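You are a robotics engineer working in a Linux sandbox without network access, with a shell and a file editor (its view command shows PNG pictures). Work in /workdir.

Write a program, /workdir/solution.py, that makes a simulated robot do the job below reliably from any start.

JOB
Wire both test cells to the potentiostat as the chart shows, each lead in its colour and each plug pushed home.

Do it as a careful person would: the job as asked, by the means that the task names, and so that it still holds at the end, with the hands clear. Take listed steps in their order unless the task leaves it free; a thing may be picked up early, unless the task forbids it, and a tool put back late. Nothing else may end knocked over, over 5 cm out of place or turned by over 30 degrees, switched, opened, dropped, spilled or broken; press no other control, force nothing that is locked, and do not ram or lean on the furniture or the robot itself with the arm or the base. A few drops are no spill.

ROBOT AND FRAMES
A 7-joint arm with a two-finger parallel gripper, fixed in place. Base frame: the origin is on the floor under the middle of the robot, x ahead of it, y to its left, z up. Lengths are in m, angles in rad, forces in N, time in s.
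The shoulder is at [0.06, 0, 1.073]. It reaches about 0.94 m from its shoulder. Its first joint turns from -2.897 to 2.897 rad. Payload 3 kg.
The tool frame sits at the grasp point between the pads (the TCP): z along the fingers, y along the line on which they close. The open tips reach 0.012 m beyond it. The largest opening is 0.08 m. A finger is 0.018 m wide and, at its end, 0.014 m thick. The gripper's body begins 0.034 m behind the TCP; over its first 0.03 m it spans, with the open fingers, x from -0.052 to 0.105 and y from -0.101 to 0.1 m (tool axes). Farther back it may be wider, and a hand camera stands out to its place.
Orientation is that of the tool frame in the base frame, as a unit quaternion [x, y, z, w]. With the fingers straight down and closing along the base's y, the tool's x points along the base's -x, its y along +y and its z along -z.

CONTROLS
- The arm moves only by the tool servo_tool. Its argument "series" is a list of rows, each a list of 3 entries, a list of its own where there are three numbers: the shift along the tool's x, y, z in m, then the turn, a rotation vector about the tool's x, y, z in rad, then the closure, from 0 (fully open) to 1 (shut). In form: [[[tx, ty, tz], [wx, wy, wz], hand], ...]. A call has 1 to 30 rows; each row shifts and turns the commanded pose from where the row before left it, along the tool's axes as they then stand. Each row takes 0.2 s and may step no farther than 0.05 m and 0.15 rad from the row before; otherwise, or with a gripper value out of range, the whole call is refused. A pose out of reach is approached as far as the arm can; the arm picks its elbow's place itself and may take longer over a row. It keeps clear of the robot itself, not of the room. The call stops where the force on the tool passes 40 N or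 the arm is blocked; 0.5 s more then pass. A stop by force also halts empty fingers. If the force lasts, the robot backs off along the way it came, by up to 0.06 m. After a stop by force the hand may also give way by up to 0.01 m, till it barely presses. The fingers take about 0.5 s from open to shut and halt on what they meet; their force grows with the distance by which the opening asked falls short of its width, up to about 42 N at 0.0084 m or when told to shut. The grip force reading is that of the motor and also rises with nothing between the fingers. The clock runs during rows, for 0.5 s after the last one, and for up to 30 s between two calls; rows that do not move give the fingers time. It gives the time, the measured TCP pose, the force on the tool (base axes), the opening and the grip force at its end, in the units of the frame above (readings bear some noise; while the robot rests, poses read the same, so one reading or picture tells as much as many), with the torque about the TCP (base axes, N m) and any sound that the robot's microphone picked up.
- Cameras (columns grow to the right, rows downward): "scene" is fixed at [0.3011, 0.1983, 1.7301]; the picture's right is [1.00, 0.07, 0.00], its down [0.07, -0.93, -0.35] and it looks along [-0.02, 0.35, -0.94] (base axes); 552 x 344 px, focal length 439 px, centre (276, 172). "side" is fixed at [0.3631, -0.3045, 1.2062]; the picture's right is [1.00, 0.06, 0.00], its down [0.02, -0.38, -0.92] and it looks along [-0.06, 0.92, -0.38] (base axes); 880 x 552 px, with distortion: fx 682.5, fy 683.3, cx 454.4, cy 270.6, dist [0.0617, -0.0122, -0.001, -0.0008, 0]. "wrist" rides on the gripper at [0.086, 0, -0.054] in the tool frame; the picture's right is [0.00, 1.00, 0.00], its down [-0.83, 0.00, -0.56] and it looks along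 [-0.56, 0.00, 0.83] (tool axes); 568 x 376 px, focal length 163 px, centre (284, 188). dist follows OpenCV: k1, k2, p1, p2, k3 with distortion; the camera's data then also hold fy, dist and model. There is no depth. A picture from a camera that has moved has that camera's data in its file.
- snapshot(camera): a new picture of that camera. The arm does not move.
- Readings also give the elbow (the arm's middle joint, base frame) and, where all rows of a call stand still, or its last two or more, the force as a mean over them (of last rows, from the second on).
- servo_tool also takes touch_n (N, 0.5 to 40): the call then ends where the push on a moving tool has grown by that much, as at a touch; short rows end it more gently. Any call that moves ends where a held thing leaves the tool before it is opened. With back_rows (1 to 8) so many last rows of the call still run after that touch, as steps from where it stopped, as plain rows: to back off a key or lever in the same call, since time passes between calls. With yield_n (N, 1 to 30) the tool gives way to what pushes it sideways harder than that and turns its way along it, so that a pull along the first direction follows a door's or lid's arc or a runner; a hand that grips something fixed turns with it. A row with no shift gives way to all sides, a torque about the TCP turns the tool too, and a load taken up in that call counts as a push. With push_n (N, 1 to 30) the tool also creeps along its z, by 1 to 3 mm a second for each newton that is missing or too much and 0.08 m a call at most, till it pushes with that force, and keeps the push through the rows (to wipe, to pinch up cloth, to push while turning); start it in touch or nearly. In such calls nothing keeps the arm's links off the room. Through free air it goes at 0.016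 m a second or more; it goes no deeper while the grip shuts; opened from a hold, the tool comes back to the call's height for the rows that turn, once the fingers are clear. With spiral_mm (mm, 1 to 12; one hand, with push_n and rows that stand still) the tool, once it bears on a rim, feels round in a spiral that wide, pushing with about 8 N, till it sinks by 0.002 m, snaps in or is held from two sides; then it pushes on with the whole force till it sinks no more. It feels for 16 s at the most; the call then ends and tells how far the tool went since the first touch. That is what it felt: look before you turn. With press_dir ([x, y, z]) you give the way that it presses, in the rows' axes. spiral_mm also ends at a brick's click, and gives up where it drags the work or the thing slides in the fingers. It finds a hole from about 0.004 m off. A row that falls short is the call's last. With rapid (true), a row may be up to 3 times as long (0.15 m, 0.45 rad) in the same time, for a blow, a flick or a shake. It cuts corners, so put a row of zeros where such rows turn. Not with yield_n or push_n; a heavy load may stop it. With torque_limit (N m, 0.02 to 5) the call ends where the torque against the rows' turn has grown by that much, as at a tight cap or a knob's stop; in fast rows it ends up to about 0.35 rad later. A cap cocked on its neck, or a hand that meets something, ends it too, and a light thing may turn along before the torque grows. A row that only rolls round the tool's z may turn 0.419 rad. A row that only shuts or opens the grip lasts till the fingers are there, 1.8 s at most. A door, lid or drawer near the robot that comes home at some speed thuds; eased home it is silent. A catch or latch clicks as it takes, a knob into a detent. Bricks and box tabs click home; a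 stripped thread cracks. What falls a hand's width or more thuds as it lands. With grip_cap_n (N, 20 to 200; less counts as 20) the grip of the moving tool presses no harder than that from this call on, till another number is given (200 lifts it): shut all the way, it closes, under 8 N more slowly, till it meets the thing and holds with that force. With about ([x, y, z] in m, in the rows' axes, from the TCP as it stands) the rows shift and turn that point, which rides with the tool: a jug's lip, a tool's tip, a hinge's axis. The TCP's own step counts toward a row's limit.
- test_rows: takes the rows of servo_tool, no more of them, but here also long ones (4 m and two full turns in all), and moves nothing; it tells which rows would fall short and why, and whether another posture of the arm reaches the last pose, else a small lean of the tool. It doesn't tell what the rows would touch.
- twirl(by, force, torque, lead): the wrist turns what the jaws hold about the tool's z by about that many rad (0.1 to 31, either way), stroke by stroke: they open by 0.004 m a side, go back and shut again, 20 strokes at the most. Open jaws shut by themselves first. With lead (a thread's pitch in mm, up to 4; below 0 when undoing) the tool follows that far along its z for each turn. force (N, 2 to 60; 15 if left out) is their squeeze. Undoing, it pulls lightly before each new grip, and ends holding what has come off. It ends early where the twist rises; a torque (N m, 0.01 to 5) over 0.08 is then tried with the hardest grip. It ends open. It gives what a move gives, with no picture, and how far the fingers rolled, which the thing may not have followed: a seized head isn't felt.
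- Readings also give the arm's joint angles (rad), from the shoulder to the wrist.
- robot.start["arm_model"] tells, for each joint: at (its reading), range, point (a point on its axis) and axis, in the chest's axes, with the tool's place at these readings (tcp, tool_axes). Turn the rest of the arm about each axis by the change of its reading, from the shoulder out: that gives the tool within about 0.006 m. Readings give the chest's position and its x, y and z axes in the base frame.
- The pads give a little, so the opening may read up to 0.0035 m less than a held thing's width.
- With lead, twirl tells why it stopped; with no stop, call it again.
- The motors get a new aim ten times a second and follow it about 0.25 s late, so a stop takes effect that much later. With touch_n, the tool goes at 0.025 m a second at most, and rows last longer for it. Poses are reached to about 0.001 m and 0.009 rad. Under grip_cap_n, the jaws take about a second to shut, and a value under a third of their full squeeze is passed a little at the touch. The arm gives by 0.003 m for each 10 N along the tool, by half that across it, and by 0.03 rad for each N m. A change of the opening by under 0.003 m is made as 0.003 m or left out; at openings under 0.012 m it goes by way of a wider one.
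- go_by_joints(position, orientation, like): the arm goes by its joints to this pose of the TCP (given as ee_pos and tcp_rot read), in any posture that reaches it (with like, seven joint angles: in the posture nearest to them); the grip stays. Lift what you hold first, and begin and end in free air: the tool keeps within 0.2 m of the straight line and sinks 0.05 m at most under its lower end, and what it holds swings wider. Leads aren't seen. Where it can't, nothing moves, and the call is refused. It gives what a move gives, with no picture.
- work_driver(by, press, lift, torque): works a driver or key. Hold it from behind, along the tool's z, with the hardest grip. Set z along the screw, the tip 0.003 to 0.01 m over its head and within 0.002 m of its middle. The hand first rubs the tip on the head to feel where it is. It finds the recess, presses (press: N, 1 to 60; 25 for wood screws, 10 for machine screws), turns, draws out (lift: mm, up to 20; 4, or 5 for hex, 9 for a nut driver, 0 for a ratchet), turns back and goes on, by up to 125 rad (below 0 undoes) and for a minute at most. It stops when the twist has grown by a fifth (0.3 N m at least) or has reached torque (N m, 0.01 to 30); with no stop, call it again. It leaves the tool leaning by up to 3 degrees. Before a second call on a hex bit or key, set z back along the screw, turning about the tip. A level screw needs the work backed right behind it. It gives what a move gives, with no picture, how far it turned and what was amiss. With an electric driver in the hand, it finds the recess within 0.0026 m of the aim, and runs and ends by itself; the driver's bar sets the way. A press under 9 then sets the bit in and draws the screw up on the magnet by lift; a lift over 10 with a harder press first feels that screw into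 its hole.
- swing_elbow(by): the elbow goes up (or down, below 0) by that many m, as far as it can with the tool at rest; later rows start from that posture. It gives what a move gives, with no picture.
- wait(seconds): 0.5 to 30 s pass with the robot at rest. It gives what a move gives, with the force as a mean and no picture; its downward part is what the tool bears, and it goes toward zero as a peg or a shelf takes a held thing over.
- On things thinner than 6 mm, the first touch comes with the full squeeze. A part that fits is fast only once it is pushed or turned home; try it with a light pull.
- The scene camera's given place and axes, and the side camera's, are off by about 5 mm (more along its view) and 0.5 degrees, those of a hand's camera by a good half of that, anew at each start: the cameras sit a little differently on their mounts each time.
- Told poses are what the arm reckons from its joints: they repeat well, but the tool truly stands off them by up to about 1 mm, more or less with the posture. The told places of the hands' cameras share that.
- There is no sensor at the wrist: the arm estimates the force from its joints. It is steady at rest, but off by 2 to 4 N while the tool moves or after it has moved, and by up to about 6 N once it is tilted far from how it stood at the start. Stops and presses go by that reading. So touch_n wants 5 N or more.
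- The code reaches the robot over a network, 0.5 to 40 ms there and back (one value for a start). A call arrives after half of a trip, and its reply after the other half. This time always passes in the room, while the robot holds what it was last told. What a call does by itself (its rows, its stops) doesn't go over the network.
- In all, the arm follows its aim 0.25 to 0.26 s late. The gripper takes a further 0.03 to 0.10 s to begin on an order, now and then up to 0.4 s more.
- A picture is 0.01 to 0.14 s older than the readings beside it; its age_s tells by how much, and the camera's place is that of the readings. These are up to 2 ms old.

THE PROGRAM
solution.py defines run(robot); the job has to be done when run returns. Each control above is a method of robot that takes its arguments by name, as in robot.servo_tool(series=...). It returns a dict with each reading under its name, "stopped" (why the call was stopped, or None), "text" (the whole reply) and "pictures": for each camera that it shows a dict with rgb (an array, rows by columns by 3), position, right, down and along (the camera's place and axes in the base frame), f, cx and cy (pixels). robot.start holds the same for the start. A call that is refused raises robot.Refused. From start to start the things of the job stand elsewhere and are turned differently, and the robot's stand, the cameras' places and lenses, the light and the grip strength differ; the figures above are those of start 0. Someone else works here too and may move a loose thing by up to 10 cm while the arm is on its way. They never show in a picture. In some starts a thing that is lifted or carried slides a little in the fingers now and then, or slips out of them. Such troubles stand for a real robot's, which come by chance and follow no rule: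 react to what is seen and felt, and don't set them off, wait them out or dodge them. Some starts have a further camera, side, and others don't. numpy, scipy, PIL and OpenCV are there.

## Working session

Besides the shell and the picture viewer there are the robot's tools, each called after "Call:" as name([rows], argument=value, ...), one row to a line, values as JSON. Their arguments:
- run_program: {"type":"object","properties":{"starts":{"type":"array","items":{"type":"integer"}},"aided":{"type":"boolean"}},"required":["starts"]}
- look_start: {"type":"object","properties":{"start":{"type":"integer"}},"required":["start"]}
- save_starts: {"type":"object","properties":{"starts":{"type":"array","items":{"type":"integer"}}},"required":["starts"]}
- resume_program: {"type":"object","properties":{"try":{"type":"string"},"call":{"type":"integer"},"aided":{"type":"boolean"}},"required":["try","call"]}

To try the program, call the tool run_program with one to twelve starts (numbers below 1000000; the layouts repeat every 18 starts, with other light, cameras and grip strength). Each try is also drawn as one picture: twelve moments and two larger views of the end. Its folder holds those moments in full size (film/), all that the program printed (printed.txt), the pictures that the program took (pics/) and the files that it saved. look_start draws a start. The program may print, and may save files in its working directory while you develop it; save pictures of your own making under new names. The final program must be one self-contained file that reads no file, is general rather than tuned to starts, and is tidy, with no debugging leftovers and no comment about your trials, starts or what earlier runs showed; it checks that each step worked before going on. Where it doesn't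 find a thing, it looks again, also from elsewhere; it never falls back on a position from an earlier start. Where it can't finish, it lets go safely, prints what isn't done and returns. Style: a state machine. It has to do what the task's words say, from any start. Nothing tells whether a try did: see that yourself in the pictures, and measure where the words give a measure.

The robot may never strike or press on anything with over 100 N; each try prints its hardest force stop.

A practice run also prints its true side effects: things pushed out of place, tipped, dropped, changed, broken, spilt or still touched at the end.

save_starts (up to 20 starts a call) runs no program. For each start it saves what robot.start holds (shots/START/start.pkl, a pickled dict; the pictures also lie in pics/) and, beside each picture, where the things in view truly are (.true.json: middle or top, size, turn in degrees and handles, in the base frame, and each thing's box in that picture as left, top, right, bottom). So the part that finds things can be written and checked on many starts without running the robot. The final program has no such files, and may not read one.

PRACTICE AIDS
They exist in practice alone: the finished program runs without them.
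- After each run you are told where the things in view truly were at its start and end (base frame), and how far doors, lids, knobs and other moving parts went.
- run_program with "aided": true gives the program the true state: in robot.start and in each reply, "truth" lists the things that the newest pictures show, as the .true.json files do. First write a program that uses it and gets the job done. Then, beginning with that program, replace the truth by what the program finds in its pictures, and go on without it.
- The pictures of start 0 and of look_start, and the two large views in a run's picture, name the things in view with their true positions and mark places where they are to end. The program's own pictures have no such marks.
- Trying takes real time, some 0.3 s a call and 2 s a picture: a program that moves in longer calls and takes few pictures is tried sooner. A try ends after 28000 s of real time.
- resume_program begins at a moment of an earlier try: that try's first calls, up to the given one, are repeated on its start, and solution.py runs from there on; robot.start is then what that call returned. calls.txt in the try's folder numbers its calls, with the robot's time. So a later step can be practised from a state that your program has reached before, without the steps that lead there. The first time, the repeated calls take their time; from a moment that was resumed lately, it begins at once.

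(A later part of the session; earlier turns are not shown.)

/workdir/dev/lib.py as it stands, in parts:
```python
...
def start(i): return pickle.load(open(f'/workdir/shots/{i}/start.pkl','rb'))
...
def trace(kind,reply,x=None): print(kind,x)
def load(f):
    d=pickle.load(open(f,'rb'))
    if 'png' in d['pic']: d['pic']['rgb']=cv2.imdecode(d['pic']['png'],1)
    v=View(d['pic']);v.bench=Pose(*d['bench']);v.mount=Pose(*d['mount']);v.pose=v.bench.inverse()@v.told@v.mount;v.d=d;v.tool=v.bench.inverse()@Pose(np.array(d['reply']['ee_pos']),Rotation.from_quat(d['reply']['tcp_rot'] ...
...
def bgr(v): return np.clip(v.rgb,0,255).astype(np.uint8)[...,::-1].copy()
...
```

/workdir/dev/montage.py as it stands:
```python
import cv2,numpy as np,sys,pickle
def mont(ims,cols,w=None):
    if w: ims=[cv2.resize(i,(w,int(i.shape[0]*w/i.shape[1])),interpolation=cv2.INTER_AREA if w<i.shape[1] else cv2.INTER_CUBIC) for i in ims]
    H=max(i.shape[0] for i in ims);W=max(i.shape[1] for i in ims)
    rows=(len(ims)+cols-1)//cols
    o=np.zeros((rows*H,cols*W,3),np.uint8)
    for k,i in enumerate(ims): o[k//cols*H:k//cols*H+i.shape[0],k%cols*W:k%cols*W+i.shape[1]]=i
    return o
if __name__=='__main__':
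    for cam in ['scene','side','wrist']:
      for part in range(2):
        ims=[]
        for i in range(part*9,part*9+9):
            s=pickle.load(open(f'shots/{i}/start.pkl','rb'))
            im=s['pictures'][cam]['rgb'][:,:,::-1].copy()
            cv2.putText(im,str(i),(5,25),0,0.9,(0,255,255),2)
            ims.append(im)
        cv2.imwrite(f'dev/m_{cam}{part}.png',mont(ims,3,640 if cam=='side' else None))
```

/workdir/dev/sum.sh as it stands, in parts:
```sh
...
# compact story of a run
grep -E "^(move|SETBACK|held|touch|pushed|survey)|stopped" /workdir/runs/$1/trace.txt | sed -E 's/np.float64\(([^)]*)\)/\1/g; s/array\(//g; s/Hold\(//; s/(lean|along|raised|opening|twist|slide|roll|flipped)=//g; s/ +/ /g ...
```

View /workdir/dev/a.png

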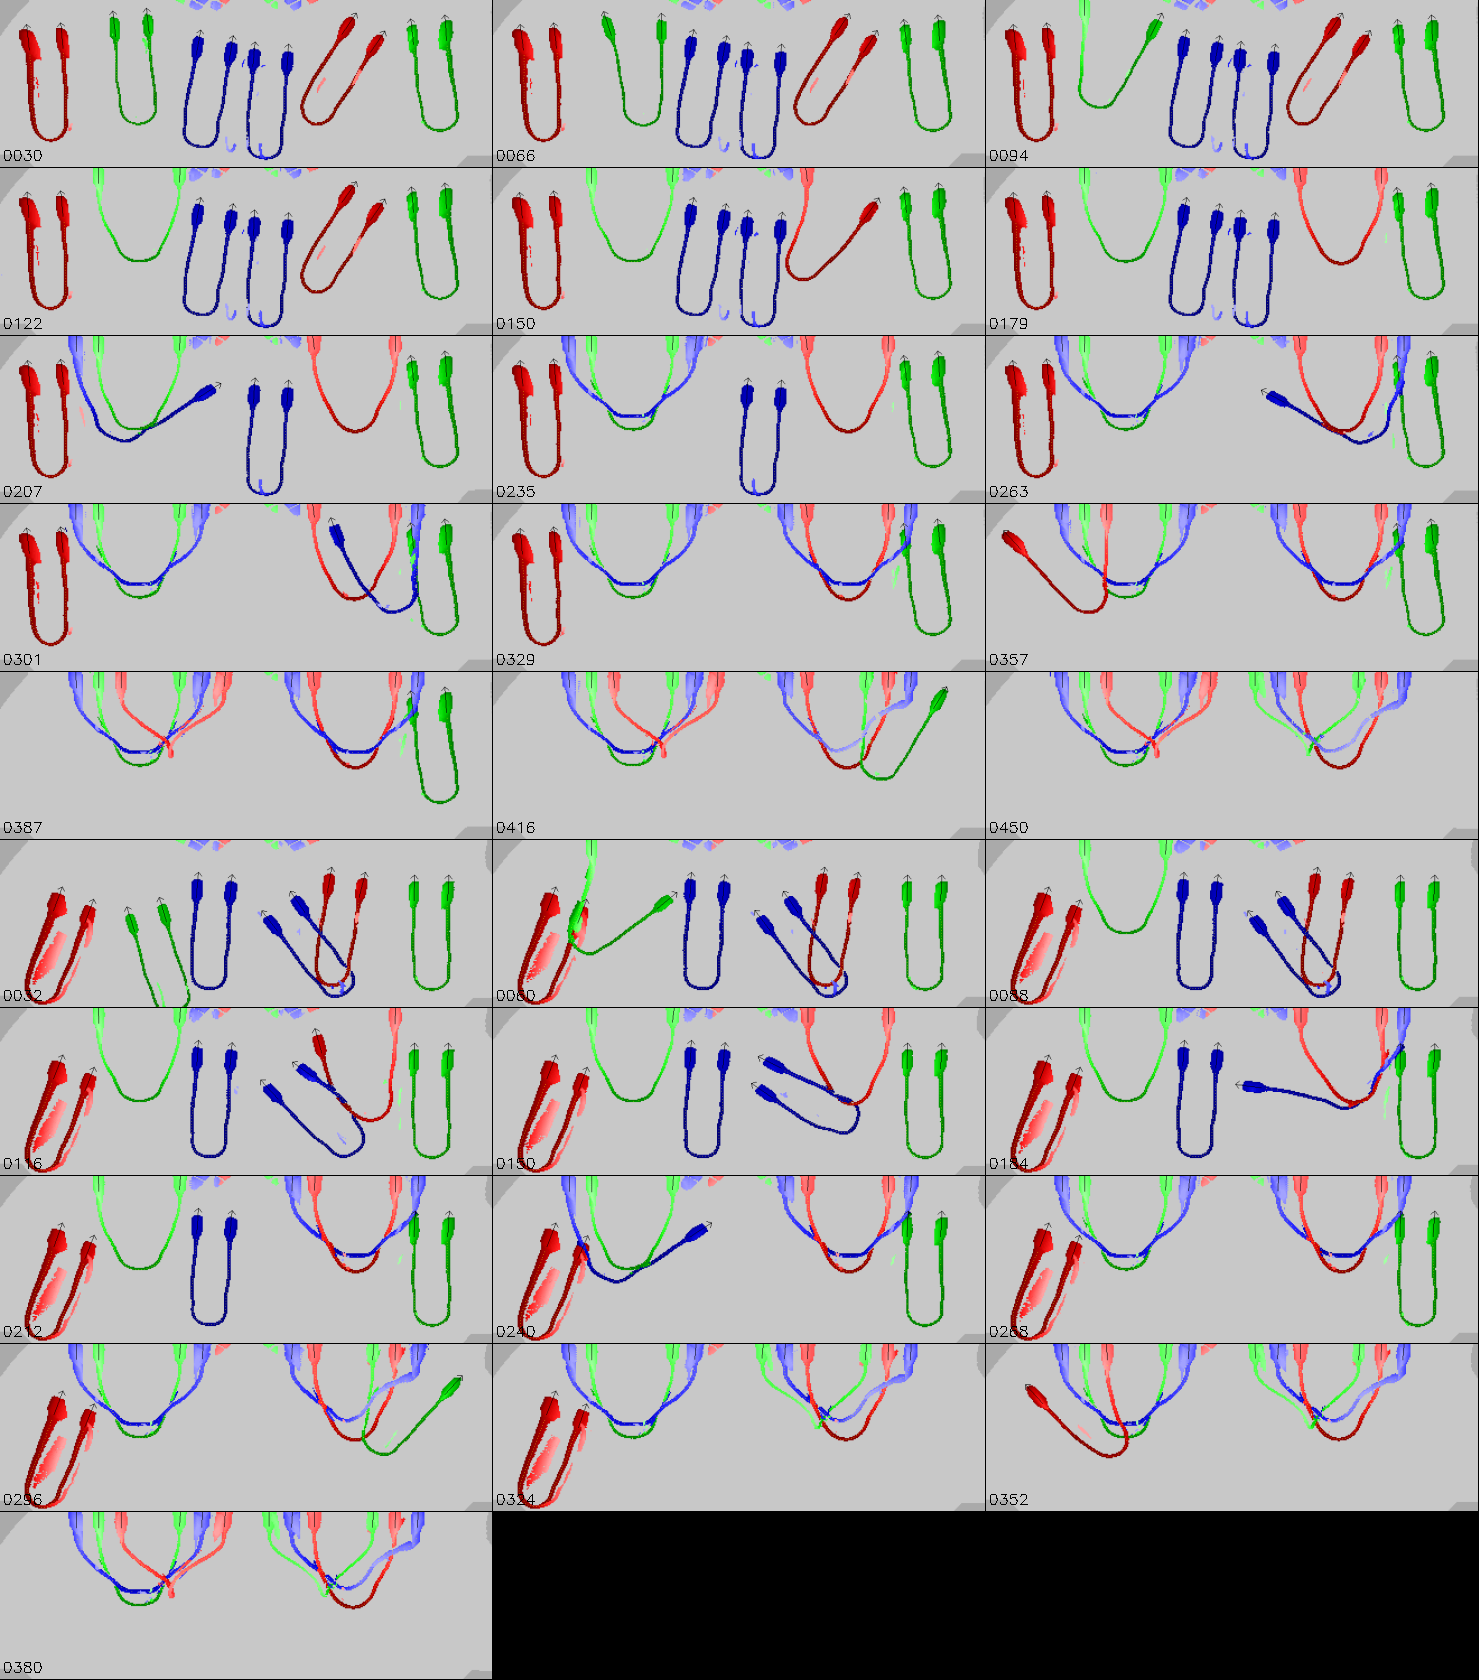

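```bash
cd /workdir; grep -A40 "^survey \[347\]" runs/008_start2/trace.txt | grep -v -E "^(cand|pairs|  plug|harm)" | sed -E 's/np.float64//g; s/array//g; s/ +/ /g' | cut -c1-250 | head -32; cd dev; python - <<'E'
from lib import *
ims=[bgr(load(f'/workdir/runs/008_start2/looks/{k:04d}.pkl')) for k in (349,353,362,364)]
cv2.imwrite('a.png',np.vstack([np.hstack(ims[:2]),np.hstack(ims[2:])]))
E
```

```text
survey [347] real 1174
STATE choose
task (([-0.2734, -0.0684, 0.0079, 0.5069, -0.0113, -0.0001]), 'red socket 6', ((19.43), Hold(lean=0.42, along=-0.026, raised=0.0015, opening=0.04, twist=-0.4, slide=(-0.05), roll=-0.2, flipped=False), ([-0.2534, -0.16 , 0.008 , 0. , 0. , 0. ])))
task (([-0.2734, -0.0684, 0.0079, 0.5069, -0.0113, -0.0001]), 'red socket 3', ((18.88), Hold(lean=0.35, along=-0.003, raised=0.0015, opening=0.03, twist=0, slide=(-0.05), roll=0.0, flipped=False), ([-0.2251, -0.0148, 0.045 , 0. , 0. , 0. ])))
STATE inspect
 [348] t625.3 p[0.1646, 0.7755, 0.845] F[0.7, 0.9, 0.3] [0.18, 1.43, 0.3] gap0.0798 
 [349] look
 [350] t627.0 p[0.2278, 0.7113, 0.8445] F[0.1, 0.3, 0.6] [-0.01, -0.11, 0.33] gap0.0798 
 [351] look
refresh (([-0.0003, 0.0008, -0.0002, -0.003 , 0.0241, -0.0001]), (0.57))
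task (([-0.2736, -0.0676, 0.0077, 3.6454, -0.0128, 0. ]), 'red socket 3', ((29.95), Hold(lean=0.42, along=0.012, raised=0.0045, opening=0.03, twist=0, slide=(0.05), roll=0, flipped=True), ([-0.2536, -0.16 , 0.008 , -1. , 0. , 0. ])))
test every row is in reach
move (([-0.2736, -0.0676, 0.0077, 3.6454, -0.0128, 0. ]), 'red socket 3', (29.952461662090474), Hold(lean=0.42, along=0.012, raised=0.0045, opening=0.03, twist=0, slide=(0.05), roll=0, flipped=True), ([-0.2536, -0.16 , 0.008 , -1. , 0. , 0. ]))
STATE take
 [352] t630.8 p[0.1736, 0.6788, 0.8079] F[0.3, -0.2, 0.0] [0.5, 0.28, -0.43] gap0.0499 
 [353] look
refresh (([0.0001, 0.0003, 0.0004, 0.0245, 0.0113, 0.0001]), (0.6))
refresh (([-0.0001, -0.0003, -0.0004, -0.0177, -0.0185, 0.0001]), (0.57))
 [354] t632.0 p[0.1728, 0.6783, 0.7968] F[-0.2, 0.2, 1.7] [-0.2, 0.13, 1.47] gap0.0299 
 [355] t636.0 p[0.173, 0.6781, 0.7522] F[-0.3, -0.4, 1.1] [-0.22, -0.35, 1.17] gap0.0299 {'touch_n': 7} 
 [356] t640.3 p[0.187, 0.7259, 0.753] F[0.2, -1.4, -0.2] [0.22, -1.28, -0.21] gap0.0299 {'touch_n': 7} 
 [357] t641.2 p[0.187, 0.7259, 0.753] F[0.1, -1.4, -0.1] [0.11, -1.41, -0.15] gap0.0148 
STATE shift
 [358] t645.4 p[0.1502, 0.6558, 0.757] F[0.2, 0.9, -0.4] [0.27, 0.94, -0.3] gap0.0148 {'touch_n': 8} 
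 [359] t646.3 p[0.1502, 0.6557, 0.757] F[-0.2, -0.1, -0.2] [-0.11, 0.27, -0.28] gap0.0258 
 [360] t649.4 p[0.1514, 0.6573, 0.8434] F[2.4, 5.8, -6.3] [2.56, 6.0, -6.54] gap0.0264 
SETBACK A plug had to be drawn clear first.
STATE survey
```

View /workdir/dev/a.png

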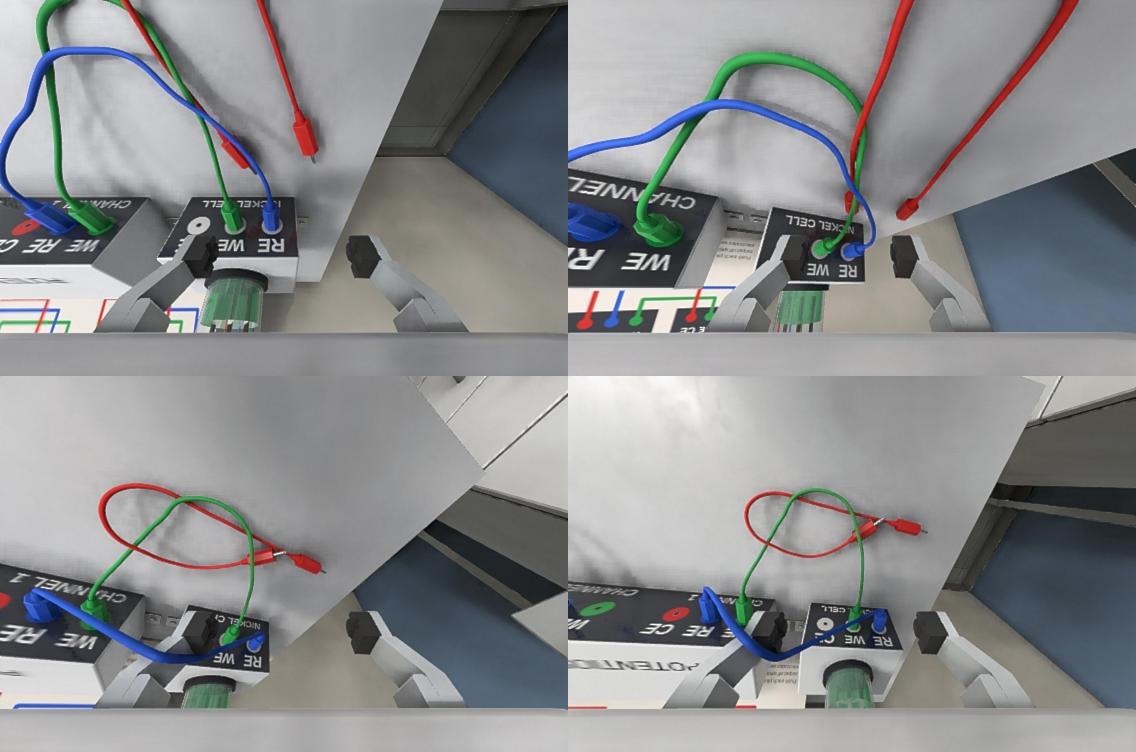

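```bash
cd /workdir; python - <<'E'
import re,glob,numpy as np
rows=[];ys=[]
for f in sorted(glob.glob('runs/008_start*/trace.txt')):
    T=open(f).read()
    for part in T.split('STATE survey')[1:]:
        n=re.search(r'survey \[(\d+)\]',part)
        if not n: continue
        for m in re.finditer(r'^pairs (.*)',part,re.M):
            c,o=eval(m[1]);rows.append((max(o[0][1]),o[1][0]-o[0][0] if len(o)>1 else 1e9,f[9:15],n[1],c,o[0]))
        for m in re.finditer(r'plug \d \[(.*?)\] ([\d.]+) (\w+ socket \d+)',part):
            p=np.array(m[1].split(),float);ys.append((p[1]+.015,float(m[2]),f[9:15],n[1],m[3]))
print('worst links');[print(r) for r in sorted(rows,reverse=True)[:14]]
print(np.percentile([r[0] for r in rows],[50,75,90,95]))
print('least margins');[print(r) for r in sorted(rows,key=lambda r:r[1])[:6]]
y=np.array([a[0] for a in ys]);print(len(y),np.percentile(y,[0,1,5,50,95,99,100]).round(4));print(sorted(ys)[:6]);print(np.percentile([a[1] for a in ys],[0,1,5,50]))
E
cd dev; python - <<'E'
from lib import *
for i in range(18):
    try: s=start(i)
    except Exception as e: print(i,e);continue
    import json
    t=json.load(open(sorted(glob.glob(f'/workdir/shots/{i}/pics/*scene*.true.json'))[0]))
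    if i==0: print(str(t)[:600])
    break
E
```

```text
worst links
(1114.6, 6630.5, 'start2', '372', 2, (1545.5, [7.1, 1114.6], [67, 82]))
(704.5, 18288.4, 'start2', '372', 1, (877.8, [6.7, 704.5], [68, 7]))
(226.2, 20216.5, 'start2', '372', 0, (534.8, [226.2, 84.8], [32, 78]))
(51.4, 18771.3, 'start2', '123', 1, (153.9, [8.0, 51.4], [66, 77]))
(28.9, 3742.0, 'start1', '450', 0, (168.4, [28.9, 6.3], [56, 66]))
(28.5, 3706.1, 'start1', '416', 0, (169.4, [28.5, 6.5], [56, 66]))
(28.5, 3604.0, 'start1', '387', 0, (143.8, [8.1, 28.5], [67, 71]))
(28.1, 3555.9, 'start3', '380', 0, (174.7, [28.1, 5.4], [56, 66]))
(26.1, 3520.4, 'start0', '439', 0, (159.5, [5.0, 26.1], [66, 57]))
(25.8, 3549.0, 'start1', '450', 1, (153.1, [25.8, 15.0], [58, 66]))
(25.7, 3530.7999999999997, 'start0', '418', 0, (155.3, [4.9, 25.7], [66, 57]))
(25.1, 3593.2999999999997, 'start0', '348', 0, (155.4, [5.4, 25.1], [65, 57]))
(24.9, 3669.3999999999996, 'start0', '322', 0, (160.3, [7.6, 24.9], [66, 57]))
(24.9, 3538.2, 'start0', '460', 0, (156.5, [5.0, 24.9], [66, 57]))
[ 6.9   8.95 14.5  25.  ]
least margins
(6.1, 0.8000000000000114, 'start2', '195', 2, (186.2, [6.1, 6.0], [68, 68]))
(6.3, 0.8999999999999773, 'start2', '86', 2, (176.3, [6.3, 6.2], [68, 68]))
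(6.2, 1.1999999999999886, 'start2', '223', 2, (187.8, [6.2, 5.9], [68, 68]))
(6.4, 1.4000000000000057, 'start2', '30', 2, (170.9, [6.4, 5.8], [68, 68]))
(5.8, 1.5, 'start2', '123', 2, (191.6, [5.8, 5.8], [68, 68]))
(6.1, 1.8999999999999773, 'start2', '161', 2, (186.3, [6.1, 5.7], [68, 68]))
443 [-0.0027 -0.0023 -0.0014  0.      0.0027  0.0031  0.0087]
[(np.float64(-0.002700000000000001), 0.61, 'start2', '454', 'blue socket 5'), (np.float64(-0.0026000000000000016), 0.63, 'start2', '420', 'blue socket 5'), (np.float64(-0.0026000000000000016), 0.63, 'start2', '479', 'blue socket 5'), (np.float64(-0.0025000000000000022), 0.6, 'start2', '508', 'blue socket 5'), (np.float64(-0.0025000000000000022), 0.63, 'start2', '396', 'blue socket 5'), (np.float64(-0.0020000000000000018), 0.82, 'start2', '372', 'blue socket 1')]
[0.38   0.5042 0.55   0.78  ]
{'time_s': 0.0, 'things': [{'name': 'green lead', 'centre': [0.17, 0.591, 0.739], 'corners': [[0.204, 0.671, 0.743], [0.113, 0.565, 0.737], [0.15, 0.531, 0.737], [0.248, 0.63, 0.743]], 'top_z': 0.743, 'box': [210, 132, 268, 185]}, {'name': 'green plug', 'centre': [0.222, 0.69, 0.743], 'size': [0.016, 0.016, 0.056], 'yaw': -44.0, 'tilt': 90, 'foot_top_z': [0.735, 0.751], 'box': [251, 119, 269, 134]}, {'name': 'green plug', 'centre': [0.266, 0.648, 0.743], 'size': [0.016, 0.016, 0.056], 'yaw': -44.0, 'tilt': 90, 'foot_top_z': [0.735, 0.751], 'box': [267, 135, 285, 150]}, {'name': 'blue lead', 'c
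```

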